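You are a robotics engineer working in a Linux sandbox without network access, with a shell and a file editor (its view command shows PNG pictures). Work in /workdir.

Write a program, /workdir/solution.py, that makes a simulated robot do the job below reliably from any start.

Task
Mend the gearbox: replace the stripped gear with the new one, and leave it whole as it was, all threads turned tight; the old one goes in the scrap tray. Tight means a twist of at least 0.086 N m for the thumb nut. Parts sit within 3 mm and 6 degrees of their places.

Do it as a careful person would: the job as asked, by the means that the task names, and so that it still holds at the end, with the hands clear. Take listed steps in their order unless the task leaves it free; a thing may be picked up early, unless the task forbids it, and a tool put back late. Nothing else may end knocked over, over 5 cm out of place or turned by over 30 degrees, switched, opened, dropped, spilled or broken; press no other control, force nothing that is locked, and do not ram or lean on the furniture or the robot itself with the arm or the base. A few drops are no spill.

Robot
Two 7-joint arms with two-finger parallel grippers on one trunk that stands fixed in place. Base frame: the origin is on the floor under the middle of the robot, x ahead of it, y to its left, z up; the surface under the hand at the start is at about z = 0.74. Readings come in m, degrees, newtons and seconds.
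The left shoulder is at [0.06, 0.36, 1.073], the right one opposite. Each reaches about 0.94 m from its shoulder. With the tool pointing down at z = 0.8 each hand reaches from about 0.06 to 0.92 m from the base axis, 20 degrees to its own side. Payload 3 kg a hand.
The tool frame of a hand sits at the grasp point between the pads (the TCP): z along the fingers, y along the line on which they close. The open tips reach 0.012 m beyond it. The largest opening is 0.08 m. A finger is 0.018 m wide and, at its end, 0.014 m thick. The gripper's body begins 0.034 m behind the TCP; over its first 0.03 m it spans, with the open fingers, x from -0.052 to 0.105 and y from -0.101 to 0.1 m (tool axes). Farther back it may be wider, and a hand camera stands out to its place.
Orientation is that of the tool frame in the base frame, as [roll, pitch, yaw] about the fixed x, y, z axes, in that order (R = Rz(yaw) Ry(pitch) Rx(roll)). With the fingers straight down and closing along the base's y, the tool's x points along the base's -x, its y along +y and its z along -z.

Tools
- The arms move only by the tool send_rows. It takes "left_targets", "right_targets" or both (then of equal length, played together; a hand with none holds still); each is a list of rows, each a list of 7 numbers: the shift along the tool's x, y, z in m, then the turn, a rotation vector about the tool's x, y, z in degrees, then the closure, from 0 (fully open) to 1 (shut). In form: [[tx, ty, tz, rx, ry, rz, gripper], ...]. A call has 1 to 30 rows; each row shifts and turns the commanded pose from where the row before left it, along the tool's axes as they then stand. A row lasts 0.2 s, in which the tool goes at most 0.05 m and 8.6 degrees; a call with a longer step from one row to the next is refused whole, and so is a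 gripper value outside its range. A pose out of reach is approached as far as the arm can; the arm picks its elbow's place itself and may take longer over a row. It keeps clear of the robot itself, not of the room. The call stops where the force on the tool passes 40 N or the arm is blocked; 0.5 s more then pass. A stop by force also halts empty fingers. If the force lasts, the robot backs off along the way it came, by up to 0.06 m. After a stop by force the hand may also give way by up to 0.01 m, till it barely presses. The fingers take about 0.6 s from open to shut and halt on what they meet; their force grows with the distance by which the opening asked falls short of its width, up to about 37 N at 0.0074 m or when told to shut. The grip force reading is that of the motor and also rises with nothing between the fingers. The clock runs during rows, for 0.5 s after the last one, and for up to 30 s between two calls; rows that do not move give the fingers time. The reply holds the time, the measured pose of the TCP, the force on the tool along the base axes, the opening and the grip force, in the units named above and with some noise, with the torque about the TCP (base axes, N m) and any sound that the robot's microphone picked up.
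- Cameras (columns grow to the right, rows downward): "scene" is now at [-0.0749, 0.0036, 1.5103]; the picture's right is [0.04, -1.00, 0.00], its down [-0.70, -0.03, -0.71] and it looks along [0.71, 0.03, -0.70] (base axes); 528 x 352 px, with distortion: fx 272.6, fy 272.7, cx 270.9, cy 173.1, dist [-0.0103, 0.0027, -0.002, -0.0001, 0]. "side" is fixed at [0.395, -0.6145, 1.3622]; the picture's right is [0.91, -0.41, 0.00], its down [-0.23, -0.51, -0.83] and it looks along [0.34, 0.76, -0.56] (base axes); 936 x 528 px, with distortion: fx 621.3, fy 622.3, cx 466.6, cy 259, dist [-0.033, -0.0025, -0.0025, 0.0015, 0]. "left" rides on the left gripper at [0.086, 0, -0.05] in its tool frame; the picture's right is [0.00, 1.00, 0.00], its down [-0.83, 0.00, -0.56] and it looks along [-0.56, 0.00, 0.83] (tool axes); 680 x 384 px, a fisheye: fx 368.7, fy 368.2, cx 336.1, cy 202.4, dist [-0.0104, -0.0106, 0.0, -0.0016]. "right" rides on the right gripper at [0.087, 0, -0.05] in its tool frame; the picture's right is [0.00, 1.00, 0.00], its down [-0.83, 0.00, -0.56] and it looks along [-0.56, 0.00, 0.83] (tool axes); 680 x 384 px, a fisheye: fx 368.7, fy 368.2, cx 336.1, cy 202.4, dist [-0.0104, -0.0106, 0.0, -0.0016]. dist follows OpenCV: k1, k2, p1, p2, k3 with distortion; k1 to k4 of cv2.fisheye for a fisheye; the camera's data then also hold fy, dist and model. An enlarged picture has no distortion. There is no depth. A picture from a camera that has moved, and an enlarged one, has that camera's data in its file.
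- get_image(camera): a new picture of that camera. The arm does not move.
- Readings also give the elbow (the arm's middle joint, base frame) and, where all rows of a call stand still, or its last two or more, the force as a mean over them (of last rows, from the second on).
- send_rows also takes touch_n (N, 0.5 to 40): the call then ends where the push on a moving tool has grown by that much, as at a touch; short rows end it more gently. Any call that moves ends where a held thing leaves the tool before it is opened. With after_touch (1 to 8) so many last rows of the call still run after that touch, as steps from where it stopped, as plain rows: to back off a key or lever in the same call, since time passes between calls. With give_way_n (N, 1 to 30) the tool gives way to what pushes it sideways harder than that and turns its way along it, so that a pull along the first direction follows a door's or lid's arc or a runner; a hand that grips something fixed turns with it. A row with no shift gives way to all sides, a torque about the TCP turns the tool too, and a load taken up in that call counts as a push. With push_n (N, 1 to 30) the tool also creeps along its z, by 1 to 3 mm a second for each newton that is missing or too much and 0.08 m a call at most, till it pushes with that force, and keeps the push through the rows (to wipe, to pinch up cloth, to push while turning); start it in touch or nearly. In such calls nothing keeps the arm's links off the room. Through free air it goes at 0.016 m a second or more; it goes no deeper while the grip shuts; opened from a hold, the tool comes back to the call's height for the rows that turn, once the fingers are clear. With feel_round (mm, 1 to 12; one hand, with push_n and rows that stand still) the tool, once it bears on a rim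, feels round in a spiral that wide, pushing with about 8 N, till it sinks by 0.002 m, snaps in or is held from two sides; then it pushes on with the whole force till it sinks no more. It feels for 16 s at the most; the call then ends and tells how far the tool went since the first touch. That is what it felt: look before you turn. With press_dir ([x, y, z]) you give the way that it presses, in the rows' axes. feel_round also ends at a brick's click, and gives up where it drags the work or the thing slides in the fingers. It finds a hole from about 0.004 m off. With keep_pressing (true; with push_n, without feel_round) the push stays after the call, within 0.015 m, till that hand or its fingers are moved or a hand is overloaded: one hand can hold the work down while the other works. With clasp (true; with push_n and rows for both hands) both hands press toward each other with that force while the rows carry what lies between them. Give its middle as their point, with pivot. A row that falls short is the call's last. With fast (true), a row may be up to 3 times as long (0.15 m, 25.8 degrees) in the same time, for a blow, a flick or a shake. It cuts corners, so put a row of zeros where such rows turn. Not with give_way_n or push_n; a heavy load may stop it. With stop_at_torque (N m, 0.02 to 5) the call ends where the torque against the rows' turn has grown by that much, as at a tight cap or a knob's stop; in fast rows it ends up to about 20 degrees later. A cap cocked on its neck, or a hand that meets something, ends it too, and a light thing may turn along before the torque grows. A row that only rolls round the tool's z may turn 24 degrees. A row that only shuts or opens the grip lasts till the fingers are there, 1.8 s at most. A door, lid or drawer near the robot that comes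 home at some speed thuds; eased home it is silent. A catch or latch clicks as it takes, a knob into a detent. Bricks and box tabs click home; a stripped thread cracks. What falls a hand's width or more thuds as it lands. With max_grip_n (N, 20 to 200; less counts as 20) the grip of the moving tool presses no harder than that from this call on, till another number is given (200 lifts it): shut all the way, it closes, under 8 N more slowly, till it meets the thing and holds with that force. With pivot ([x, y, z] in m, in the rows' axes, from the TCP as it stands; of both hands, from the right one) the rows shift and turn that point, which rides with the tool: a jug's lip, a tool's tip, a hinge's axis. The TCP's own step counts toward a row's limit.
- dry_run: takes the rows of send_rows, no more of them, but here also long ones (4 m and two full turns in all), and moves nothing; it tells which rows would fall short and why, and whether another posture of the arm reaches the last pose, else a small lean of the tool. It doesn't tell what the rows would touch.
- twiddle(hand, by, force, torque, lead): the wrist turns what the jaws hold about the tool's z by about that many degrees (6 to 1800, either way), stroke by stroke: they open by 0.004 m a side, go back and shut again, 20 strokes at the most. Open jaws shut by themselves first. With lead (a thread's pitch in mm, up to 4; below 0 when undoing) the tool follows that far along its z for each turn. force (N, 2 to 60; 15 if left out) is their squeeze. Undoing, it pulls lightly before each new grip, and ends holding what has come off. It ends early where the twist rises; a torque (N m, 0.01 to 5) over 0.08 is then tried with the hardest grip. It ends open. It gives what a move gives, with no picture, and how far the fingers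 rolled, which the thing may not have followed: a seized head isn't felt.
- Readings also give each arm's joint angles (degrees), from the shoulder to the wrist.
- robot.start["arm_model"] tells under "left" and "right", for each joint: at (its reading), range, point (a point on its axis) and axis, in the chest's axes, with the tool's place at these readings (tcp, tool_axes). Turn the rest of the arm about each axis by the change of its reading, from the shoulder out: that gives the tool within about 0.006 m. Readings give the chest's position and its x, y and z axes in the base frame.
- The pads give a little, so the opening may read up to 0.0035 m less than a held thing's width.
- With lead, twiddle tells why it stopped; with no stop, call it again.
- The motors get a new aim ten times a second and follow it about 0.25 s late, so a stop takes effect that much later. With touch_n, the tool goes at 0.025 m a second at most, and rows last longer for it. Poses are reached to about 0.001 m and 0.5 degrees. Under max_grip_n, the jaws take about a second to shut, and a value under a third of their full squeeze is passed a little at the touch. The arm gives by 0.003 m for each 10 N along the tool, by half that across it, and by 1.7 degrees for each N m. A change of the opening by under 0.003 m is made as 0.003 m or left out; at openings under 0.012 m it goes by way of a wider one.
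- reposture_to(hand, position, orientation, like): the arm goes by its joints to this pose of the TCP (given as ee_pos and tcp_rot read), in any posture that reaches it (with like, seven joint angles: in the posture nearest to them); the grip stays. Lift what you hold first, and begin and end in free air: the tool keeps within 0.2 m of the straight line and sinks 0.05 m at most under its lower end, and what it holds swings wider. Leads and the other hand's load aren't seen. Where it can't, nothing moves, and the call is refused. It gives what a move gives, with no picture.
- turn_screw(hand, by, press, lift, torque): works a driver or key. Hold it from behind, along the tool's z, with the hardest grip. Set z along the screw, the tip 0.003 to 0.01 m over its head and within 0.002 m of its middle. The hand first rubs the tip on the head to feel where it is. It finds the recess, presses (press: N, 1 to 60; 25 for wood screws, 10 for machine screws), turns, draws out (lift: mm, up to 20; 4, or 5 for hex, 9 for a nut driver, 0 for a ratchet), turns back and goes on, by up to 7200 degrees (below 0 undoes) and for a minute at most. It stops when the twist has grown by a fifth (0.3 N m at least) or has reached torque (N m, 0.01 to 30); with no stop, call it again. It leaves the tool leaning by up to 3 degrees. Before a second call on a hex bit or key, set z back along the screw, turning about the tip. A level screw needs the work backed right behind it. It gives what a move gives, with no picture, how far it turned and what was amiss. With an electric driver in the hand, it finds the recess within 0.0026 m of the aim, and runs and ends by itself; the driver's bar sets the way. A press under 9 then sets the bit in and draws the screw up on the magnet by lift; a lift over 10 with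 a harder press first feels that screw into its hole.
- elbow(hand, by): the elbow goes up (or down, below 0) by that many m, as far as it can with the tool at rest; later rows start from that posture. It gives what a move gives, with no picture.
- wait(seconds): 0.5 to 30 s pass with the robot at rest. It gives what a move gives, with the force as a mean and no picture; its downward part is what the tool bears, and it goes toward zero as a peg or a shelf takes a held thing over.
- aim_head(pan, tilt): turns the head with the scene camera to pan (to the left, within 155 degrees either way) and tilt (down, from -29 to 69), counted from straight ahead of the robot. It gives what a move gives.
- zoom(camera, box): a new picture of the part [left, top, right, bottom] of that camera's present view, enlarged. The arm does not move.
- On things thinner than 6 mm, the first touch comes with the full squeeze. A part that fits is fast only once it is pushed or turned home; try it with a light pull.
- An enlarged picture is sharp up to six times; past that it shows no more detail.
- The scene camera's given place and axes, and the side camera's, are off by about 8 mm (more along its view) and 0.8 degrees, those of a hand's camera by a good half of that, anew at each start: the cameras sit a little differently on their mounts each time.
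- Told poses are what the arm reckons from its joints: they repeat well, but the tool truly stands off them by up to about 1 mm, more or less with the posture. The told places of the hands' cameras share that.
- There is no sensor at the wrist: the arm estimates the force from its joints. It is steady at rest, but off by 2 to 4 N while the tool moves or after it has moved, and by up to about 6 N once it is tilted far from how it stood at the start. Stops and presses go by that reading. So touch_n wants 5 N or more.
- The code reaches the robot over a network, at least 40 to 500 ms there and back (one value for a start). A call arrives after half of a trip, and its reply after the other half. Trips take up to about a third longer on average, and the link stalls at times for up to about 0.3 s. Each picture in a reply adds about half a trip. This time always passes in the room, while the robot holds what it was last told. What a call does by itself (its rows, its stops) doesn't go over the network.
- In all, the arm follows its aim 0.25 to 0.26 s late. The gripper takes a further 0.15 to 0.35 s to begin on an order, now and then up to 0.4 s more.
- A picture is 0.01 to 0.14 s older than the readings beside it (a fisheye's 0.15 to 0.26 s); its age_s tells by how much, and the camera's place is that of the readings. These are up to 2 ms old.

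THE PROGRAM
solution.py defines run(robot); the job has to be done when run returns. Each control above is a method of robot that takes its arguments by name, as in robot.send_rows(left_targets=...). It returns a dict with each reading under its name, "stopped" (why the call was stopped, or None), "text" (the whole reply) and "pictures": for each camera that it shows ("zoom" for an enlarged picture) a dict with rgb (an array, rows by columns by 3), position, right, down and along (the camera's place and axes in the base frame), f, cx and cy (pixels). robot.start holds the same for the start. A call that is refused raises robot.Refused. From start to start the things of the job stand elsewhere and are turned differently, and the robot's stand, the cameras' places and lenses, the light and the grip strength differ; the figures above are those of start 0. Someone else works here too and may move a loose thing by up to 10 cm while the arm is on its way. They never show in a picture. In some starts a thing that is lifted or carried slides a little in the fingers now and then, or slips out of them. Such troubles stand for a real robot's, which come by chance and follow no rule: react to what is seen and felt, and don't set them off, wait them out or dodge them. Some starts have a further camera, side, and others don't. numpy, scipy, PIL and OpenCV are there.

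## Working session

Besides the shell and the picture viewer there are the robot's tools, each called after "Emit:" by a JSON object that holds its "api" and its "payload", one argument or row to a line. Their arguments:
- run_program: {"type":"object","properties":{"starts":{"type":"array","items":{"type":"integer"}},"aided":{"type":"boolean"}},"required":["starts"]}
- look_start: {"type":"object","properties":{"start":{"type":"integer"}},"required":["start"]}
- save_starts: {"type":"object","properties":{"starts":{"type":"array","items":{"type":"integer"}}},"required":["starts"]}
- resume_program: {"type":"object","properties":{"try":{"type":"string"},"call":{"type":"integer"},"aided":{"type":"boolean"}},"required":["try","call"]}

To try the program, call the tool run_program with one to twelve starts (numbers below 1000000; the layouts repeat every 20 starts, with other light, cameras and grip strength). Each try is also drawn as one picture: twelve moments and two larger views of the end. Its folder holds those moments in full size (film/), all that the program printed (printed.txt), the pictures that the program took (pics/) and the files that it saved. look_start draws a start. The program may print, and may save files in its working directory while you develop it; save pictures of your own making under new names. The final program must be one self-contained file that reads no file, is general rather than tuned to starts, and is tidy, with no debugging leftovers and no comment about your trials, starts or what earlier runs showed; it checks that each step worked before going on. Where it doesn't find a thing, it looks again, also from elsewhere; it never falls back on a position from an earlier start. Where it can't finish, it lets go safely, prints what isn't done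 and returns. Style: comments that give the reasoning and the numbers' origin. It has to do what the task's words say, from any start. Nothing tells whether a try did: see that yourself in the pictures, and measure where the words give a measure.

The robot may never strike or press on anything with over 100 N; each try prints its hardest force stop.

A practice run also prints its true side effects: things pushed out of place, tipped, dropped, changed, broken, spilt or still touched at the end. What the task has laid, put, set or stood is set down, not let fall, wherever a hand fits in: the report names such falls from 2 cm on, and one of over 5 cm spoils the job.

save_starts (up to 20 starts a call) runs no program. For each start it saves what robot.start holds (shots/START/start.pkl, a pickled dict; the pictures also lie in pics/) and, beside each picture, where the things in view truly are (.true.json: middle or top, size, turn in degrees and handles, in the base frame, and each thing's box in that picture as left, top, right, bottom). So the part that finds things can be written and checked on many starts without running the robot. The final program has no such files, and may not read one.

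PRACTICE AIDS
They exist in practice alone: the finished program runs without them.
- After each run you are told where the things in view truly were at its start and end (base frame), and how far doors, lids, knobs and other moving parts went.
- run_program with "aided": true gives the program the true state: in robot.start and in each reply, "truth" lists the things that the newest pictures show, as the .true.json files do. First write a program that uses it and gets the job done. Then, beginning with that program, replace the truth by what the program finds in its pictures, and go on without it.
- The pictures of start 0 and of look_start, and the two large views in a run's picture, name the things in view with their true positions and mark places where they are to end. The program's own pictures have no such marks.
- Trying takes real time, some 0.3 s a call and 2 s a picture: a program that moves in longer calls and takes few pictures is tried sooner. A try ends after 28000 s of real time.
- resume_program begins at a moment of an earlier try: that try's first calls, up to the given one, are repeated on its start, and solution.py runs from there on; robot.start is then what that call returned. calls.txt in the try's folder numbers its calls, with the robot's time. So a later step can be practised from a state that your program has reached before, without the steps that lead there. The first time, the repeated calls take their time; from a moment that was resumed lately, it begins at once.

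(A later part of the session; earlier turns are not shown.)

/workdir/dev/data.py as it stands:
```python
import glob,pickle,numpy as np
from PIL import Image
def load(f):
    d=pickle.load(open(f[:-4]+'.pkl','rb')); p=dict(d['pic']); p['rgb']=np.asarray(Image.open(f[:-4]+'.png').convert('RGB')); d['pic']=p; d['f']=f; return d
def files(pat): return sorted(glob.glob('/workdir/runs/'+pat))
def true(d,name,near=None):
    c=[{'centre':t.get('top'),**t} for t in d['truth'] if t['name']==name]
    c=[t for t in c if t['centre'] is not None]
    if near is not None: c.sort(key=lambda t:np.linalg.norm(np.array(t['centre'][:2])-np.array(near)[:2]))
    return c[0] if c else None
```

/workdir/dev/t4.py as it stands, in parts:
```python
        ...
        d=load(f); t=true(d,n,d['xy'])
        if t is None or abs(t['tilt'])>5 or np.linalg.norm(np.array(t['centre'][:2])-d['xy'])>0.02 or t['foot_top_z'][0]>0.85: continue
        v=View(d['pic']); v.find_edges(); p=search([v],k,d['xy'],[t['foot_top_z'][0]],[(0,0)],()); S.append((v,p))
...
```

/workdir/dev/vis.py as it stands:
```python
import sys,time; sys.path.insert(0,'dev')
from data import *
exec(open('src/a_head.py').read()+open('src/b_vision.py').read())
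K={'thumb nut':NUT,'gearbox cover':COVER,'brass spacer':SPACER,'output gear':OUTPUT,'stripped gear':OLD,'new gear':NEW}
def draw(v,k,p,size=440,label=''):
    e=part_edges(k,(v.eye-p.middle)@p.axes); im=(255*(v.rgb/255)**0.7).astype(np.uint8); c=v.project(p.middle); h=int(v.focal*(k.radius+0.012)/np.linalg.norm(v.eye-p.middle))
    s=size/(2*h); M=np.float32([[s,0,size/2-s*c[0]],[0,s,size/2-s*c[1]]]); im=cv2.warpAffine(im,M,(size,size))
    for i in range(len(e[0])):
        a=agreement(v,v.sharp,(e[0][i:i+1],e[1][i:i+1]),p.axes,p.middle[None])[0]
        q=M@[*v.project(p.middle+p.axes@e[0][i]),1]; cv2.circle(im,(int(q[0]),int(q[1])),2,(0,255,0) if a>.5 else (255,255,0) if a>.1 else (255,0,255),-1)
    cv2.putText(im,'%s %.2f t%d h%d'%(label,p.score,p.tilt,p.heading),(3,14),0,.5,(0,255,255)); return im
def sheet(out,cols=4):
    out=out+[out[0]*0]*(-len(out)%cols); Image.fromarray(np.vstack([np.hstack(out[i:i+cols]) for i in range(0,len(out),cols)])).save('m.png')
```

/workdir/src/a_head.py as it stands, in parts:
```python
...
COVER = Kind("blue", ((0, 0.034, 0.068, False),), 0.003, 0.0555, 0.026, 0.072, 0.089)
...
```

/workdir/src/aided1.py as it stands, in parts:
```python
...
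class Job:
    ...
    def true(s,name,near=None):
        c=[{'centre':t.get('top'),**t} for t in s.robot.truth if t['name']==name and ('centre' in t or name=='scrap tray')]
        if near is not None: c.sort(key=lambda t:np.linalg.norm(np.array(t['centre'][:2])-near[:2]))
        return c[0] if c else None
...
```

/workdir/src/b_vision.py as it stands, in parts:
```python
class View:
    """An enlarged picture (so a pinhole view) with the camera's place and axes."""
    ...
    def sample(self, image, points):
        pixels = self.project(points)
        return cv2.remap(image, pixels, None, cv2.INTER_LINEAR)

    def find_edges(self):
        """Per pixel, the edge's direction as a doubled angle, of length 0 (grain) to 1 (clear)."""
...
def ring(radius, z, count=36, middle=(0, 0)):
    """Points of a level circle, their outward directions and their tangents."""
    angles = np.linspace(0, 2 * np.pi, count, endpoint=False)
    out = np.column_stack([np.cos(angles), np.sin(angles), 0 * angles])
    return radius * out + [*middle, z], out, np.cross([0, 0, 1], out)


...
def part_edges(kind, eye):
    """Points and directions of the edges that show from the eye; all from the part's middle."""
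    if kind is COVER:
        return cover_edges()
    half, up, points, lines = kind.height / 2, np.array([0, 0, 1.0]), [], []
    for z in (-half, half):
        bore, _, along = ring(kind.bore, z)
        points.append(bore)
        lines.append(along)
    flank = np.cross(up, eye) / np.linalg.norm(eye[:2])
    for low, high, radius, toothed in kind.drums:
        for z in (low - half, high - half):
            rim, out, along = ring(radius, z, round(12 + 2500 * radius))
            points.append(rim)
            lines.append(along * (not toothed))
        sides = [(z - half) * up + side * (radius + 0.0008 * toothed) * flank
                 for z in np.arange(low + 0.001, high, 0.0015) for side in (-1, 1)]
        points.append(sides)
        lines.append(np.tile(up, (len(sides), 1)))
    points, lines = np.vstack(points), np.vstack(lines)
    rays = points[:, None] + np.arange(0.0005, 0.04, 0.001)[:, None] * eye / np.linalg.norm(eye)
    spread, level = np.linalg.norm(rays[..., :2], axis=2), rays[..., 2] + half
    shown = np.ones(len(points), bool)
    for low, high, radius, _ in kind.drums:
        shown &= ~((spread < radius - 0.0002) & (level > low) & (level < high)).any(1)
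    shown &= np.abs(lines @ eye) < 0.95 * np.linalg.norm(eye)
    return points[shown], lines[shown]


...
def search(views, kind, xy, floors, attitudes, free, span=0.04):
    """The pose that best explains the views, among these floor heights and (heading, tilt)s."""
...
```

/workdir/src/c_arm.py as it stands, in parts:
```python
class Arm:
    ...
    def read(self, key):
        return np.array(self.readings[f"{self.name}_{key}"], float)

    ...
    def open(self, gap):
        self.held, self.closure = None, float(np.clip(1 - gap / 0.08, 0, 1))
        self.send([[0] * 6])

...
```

View /workdir/m.png

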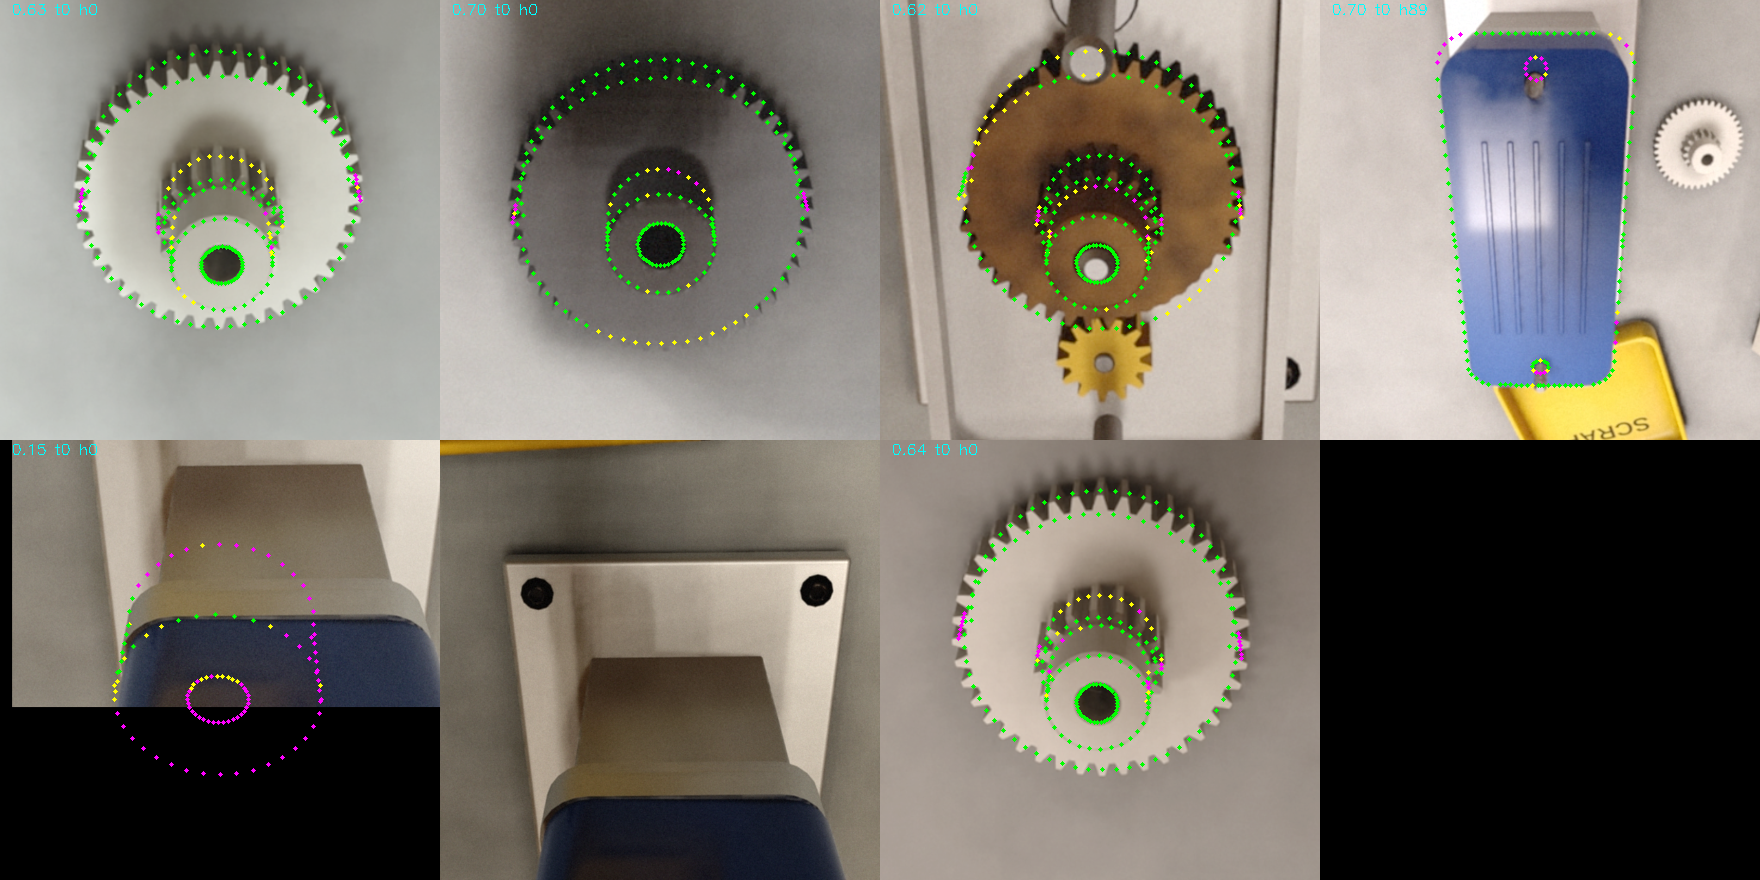

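```bash
cd /workdir && ls runs/014_start*/*head*setback*.png runs/014_start*/*head*tipped*.png runs/014_start*/*behind*.png runs/014_start*/*lost*.png 2>/dev/null; cat > dev/t5.py <<'E'
exec(open('dev/vis.py').read())
out=[]
for f in files('014_start*/*headz_setback.png')+files('014_start*/*headz_tipped.png')+files('014_start[13]/*headz_start.png')+files('014_start18/*headz_start.png')+files('014_start9/*headz_end.png'):
    d=load(f); v=View(d['pic']); print(f[14:],v.rgb.shape,v.focal)
    X,Y=np.meshgrid(np.arange(0.95,0.2,-0.002),np.arange(0.6,-0.6,-0.002),indexing='ij'); P=np.dstack([X,Y,X*0+0.745])
    out.append(v.sample(v.rgb,P).astype(np.uint8))
sheet(out,3)
E
python dev/t5.py
```

```text
runs/014_start1/p043_head_setback.png
runs/014_start1/p044_headz_setback.png
runs/014_start1/p051_head_tipped.png
runs/014_start1/p052_headz_tipped.png
runs/014_start11/p032_head_setback.png
runs/014_start11/p033_headz_setback.png
runs/014_start11/p037_head_setback.png
runs/014_start11/p038_headz_setback.png
runs/014_start11/p040_head_tipped.png
runs/014_start11/p041_headz_tipped.png
runs/014_start15/p015_head_setback.png
runs/014_start15/p016_headz_setback.png
runs/014_start4/p028_head_setback.png
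runs/014_start4/p029_headz_setback.png
runs/014_start4/p051_head_setback.png
runs/014_start4/p052_headz_setback.png
runs/014_start4/p056_head_setback.png
runs/014_start4/p057_headz_setback.png
runs/014_start4/p061_head_setback.png
runs/014_start4/p062_headz_setback.png
runs/014_start4/p066_head_setback.png
runs/014_start4/p067_headz_setback.png
runs/014_start6/p037_head_setback.png
runs/014_start6/p038_headz_setback.png
014_start1/p044_headz_setback.png (354, 528, 3) 525.8
014_start11/p033_headz_setback.png (354, 528, 3) 524.5
014_start11/p038_headz_setback.png (354, 528, 3) 524.5
014_start15/p016_headz_setback.png (354, 528, 3) 526.6
014_start4/p029_headz_setback.png (354, 528, 3) 525.1
014_start4/p052_headz_setback.png (354, 528, 3) 525.1
014_start4/p057_headz_setback.png (354, 528, 3) 525.1
014_start4/p062_headz_setback.png (354, 528, 3) 525.1
014_start4/p067_headz_setback.png (354, 528, 3) 525.1
014_start6/p038_headz_setback.png (354, 528, 3) 525.1
014_start1/p052_headz_tipped.png (354, 528, 3) 525.8
014_start11/p041_headz_tipped.png (354, 528, 3) 524.5
014_start1/p002_headz_start.png (354, 528, 3) 525.8
014_start3/p002_headz_start.png (354, 528, 3) 526.1
014_start18/p002_headz_start.png (354, 528, 3) 526.0
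014_start9/p046_headz_end.png (354, 528, 3) 524.3
```

View /workdir/m.png

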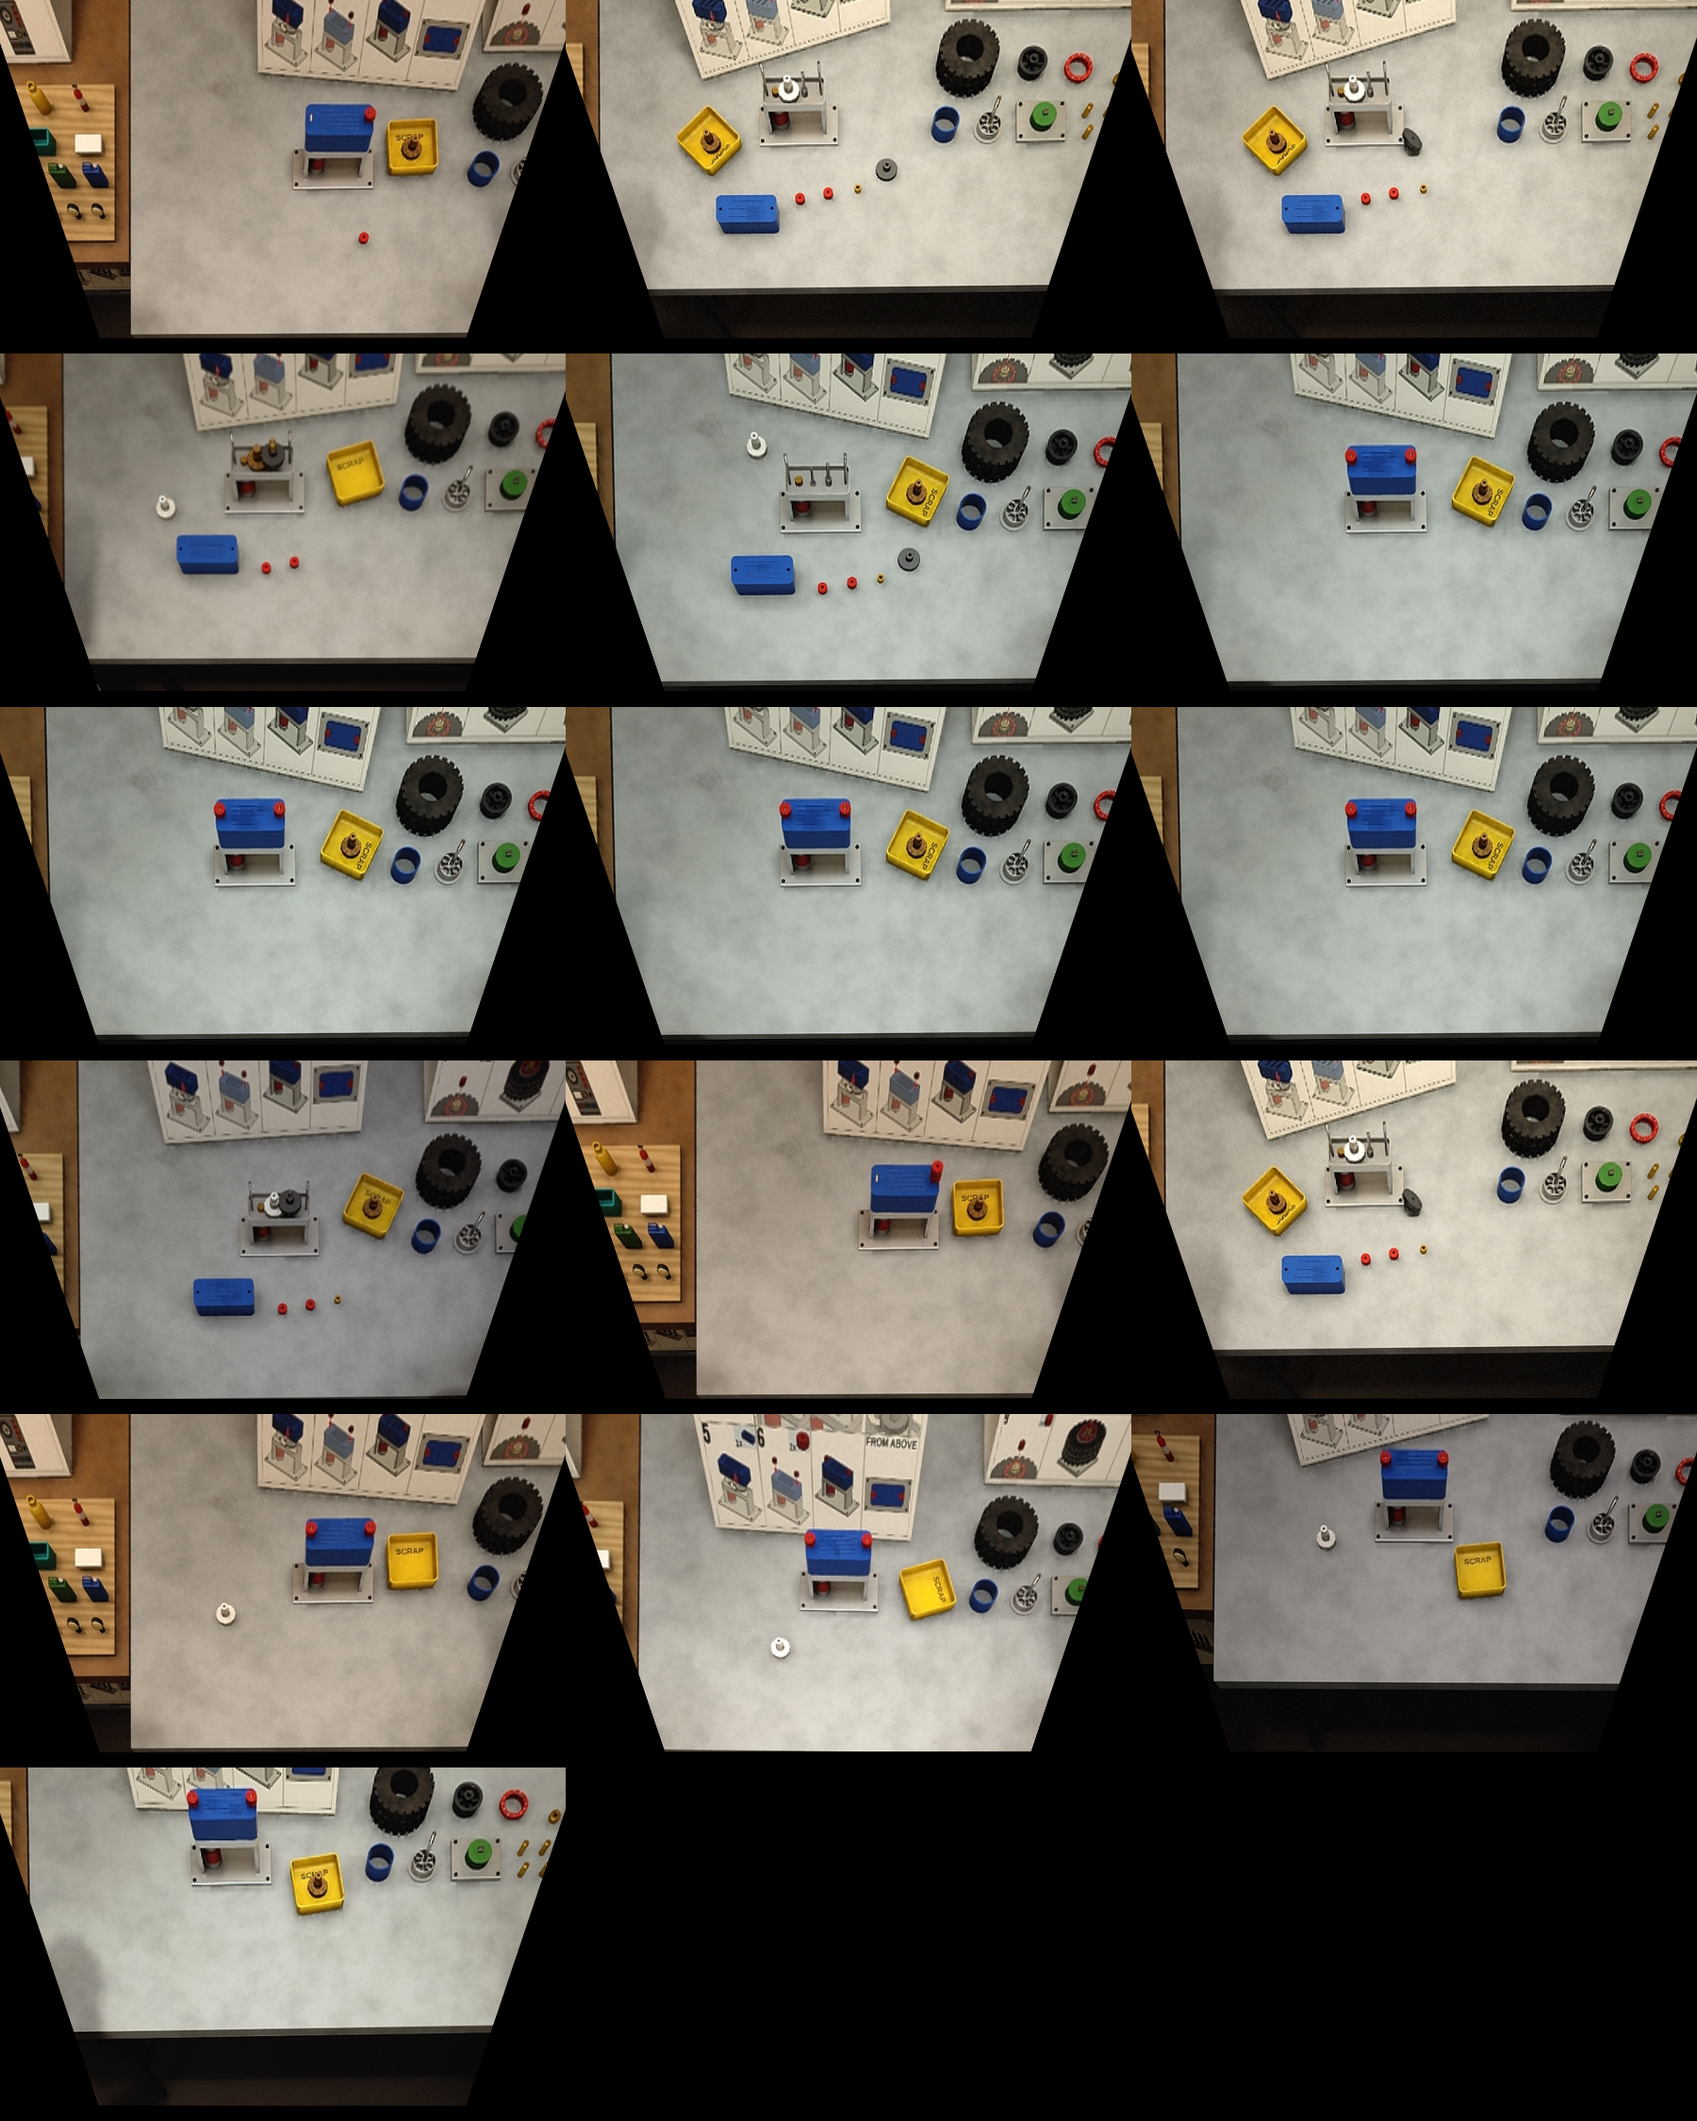

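```bash
cd /workdir && python - <<'E'
s=open('src/b_vision.py').read()
old=s[s.index("        sides = [(z - half)"):s.index("    points, lines = np.vstack(points), np.vstack(lines)\n    rays")]
new='''        if not toothed:
            sides = [(z - half) * up + side * radius * flank
                     for z in np.arange(low + 0.001, high, 0.0015) for side in (-1, 1)]
            points.append(sides)
            lines.append(np.tile(up, (len(sides), 1)))
'''
open('src/b_vision.py','w').write(s.replace(old,new))
E
cat > dev/t6.py <<'E'
exec(open('dev/vis.py').read())
def wb(rgb):
    hsv=cv2.cvtColor(rgb,cv2.COLOR_RGB2HSV); m=(hsv[...,1]<0.3)&(hsv[...,2]>60); g=np.median(rgb[m],0); return cv2.cvtColor(rgb/g,cv2.COLOR_RGB2HSV),g
R={}
for f in files('014_start*/p*look*0.png'):
    d=load(f); n=f.split('_')[-2].replace('-',' '); k=K[n]; t=true(d,n,d['xy'])
    if t is None or abs(t['tilt'])>5 or np.linalg.norm(np.array(t['centre'][:2])-d['xy'])>0.02 or t['foot_top_z'][0]>0.85: continue
    v=View(d['pic']); v.find_edges(); p=search([v],k,d['xy'],[t['foot_top_z'][0]],[(0,0)] if k is not COVER else [(90,0)],())
    h,g=wb(cv2.GaussianBlur(v.rgb,(0,0),2)); r=0.02 if k is COVER else (k.radius+k.bore)/2+(0.002 if k.radius>0.015 else 0)
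    P=p.middle+ring(r,k.drums[0][1]-k.height/2)[0]; s=v.sample(h,P[None])[0]; s[:,0]=(s[:,0]+60)%360-60
    R.setdefault(n,[]).append(np.r_[np.median(s,0),g[0]/g[2]])
for n,a in R.items(): print('hand',n,len(a),np.percentile(a,[0,10,50,90,100],axis=0).T.round(2).tolist())
R={}
for f in files('014_start*/p*headz*.png'):
    d=load(f); v=View(d['pic']); h,g=wb(v.rgb)
    # head offset from the tray
    t=true(d,'scrap tray'); X,Y=np.meshgrid(np.arange(0.2,1,0.002),np.arange(-0.6,0.6,0.002),indexing='ij'); P=np.dstack([X,Y,X*0+0.752]); H=v.sample(h,P)
    m=(H[...,0]>40)&(H[...,0]<62)&(H[...,1]>.6); L,nn=ndimage.label(m); i=np.bincount(L[L>0]).argmax(); mm=ndimage.binary_fill_holes(L==i)
    R.setdefault('tray',[]).append(np.r_[np.median(H[L==i],0),mm.sum()*4e-6*1e4])
    if not t: continue
    off=P[mm].mean(0)-[*t['centre'][:2],0.752]
    for t in d['truth']:
        if t['name'] in K and 'centre' in t:
            k=K[t['name']]; s=v.sample(h,(np.array(t['centre'])+off+ring(min(k.radius,.02)*.6,0 if k.radius<.015 or k is COVER else -k.height/2+0.008)[0])[None])[0]; s[:,0]=(s[:,0]+60)%360-60
            if t['foot_top_z'][0]<0.75: R.setdefault(t['name'],[]).append(np.r_[np.median(s,0),np.linalg.norm(off)*100])
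for n,a in R.items(): print('head',n,len(a),np.percentile(a,[0,10,50,90,100],axis=0).T.round(2).tolist())
E
python dev/t6.py
```

```text
hand thumb nut 49 [[-4.0, 1.74, 2.97, 4.28, 5.06], [0.18, 0.39, 0.65, 0.83, 0.87], [0.61, 0.75, 0.96, 1.19, 1.47], [1.01, 1.04, 1.11, 1.2, 1.25]]
hand gearbox cover 24 [[224.08, 224.69, 225.86, 227.2, 227.8], [0.39, 0.42, 0.48, 0.62, 0.69], [0.34, 0.67, 0.84, 0.93, 0.95], [1.0, 1.03, 1.12, 1.19, 1.23]]
hand brass spacer 24 [[34.53, 40.05, 43.66, 48.12, 60.61], [0.47, 0.63, 0.78, 0.85, 0.88], [0.76, 1.08, 1.34, 1.52, 1.6], [1.02, 1.04, 1.13, 1.2, 1.27]]
hand stripped gear 12 [[26.24, 27.96, 29.24, 30.09, 30.13], [0.56, 0.59, 0.6, 0.66, 0.7], [0.59, 0.6, 0.67, 0.71, 0.73], [1.0, 1.02, 1.14, 1.19, 1.23]]
hand new gear 15 [[19.57, 30.48, 34.28, 39.9, 41.53], [0.02, 0.03, 0.04, 0.07, 0.1], [1.02, 1.09, 1.37, 1.5, 1.52], [1.01, 1.04, 1.15, 1.23, 1.25]]
hand output gear 13 [[-14.37, -4.86, 23.75, 30.07, 233.02], [0.02, 0.02, 0.05, 0.07, 0.08], [0.45, 0.47, 0.57, 0.62, 0.79], [1.02, 1.06, 1.15, 1.23, 1.24]]
head tray 33 [[44.95, 45.62, 46.09, 47.53, 49.42], [0.75, 0.83, 0.86, 0.88, 0.88], [1.05, 1.09, 1.16, 1.26, 1.37], [100.4, 103.45, 110.16, 120.71, 120.8]]
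head new gear 14 [[32.9, 37.18, 77.84, 221.09, 235.52], [0.03, 0.03, 0.06, 0.73, 0.83], [0.82, 0.98, 1.21, 1.36, 1.37], [0.19, 0.56, 1.48, 2.82, 2.87]]
head stripped gear 20 [[29.81, 30.09, 31.56, 32.41, 33.07], [0.56, 0.6, 0.66, 0.69, 0.76], [0.64, 0.72, 0.78, 0.83, 0.87], [0.21, 0.86, 1.26, 2.83, 2.85]]
head thumb nut 13 [[2.16, 2.42, 3.46, 4.71, 4.8], [0.74, 0.75, 0.78, 0.83, 0.83], [0.59, 0.62, 0.9, 1.1, 1.17], [0.99, 1.0, 1.07, 2.75, 2.83]]
head output gear 4 [[59.57, 64.31, 88.21, 202.85, 246.47], [0.02, 0.02, 0.03, 0.05, 0.05], [0.3, 0.3, 0.46, 0.62, 0.62], [0.99, 1.0, 1.03, 2.29, 2.83]]
head brass spacer 5 [[37.45, 37.95, 39.7, 41.07, 41.65], [0.36, 0.51, 0.74, 0.77, 0.79], [0.68, 0.69, 0.7, 0.96, 1.13], [0.99, 1.01, 1.03, 2.17, 2.83]]
head gearbox cover 6 [[219.67, 219.75, 219.96, 220.95, 221.09], [0.76, 0.76, 0.77, 0.79, 0.79], [0.92, 0.92, 0.96, 1.0, 1.01], [0.99, 1.01, 1.11, 2.63, 2.83]]
```

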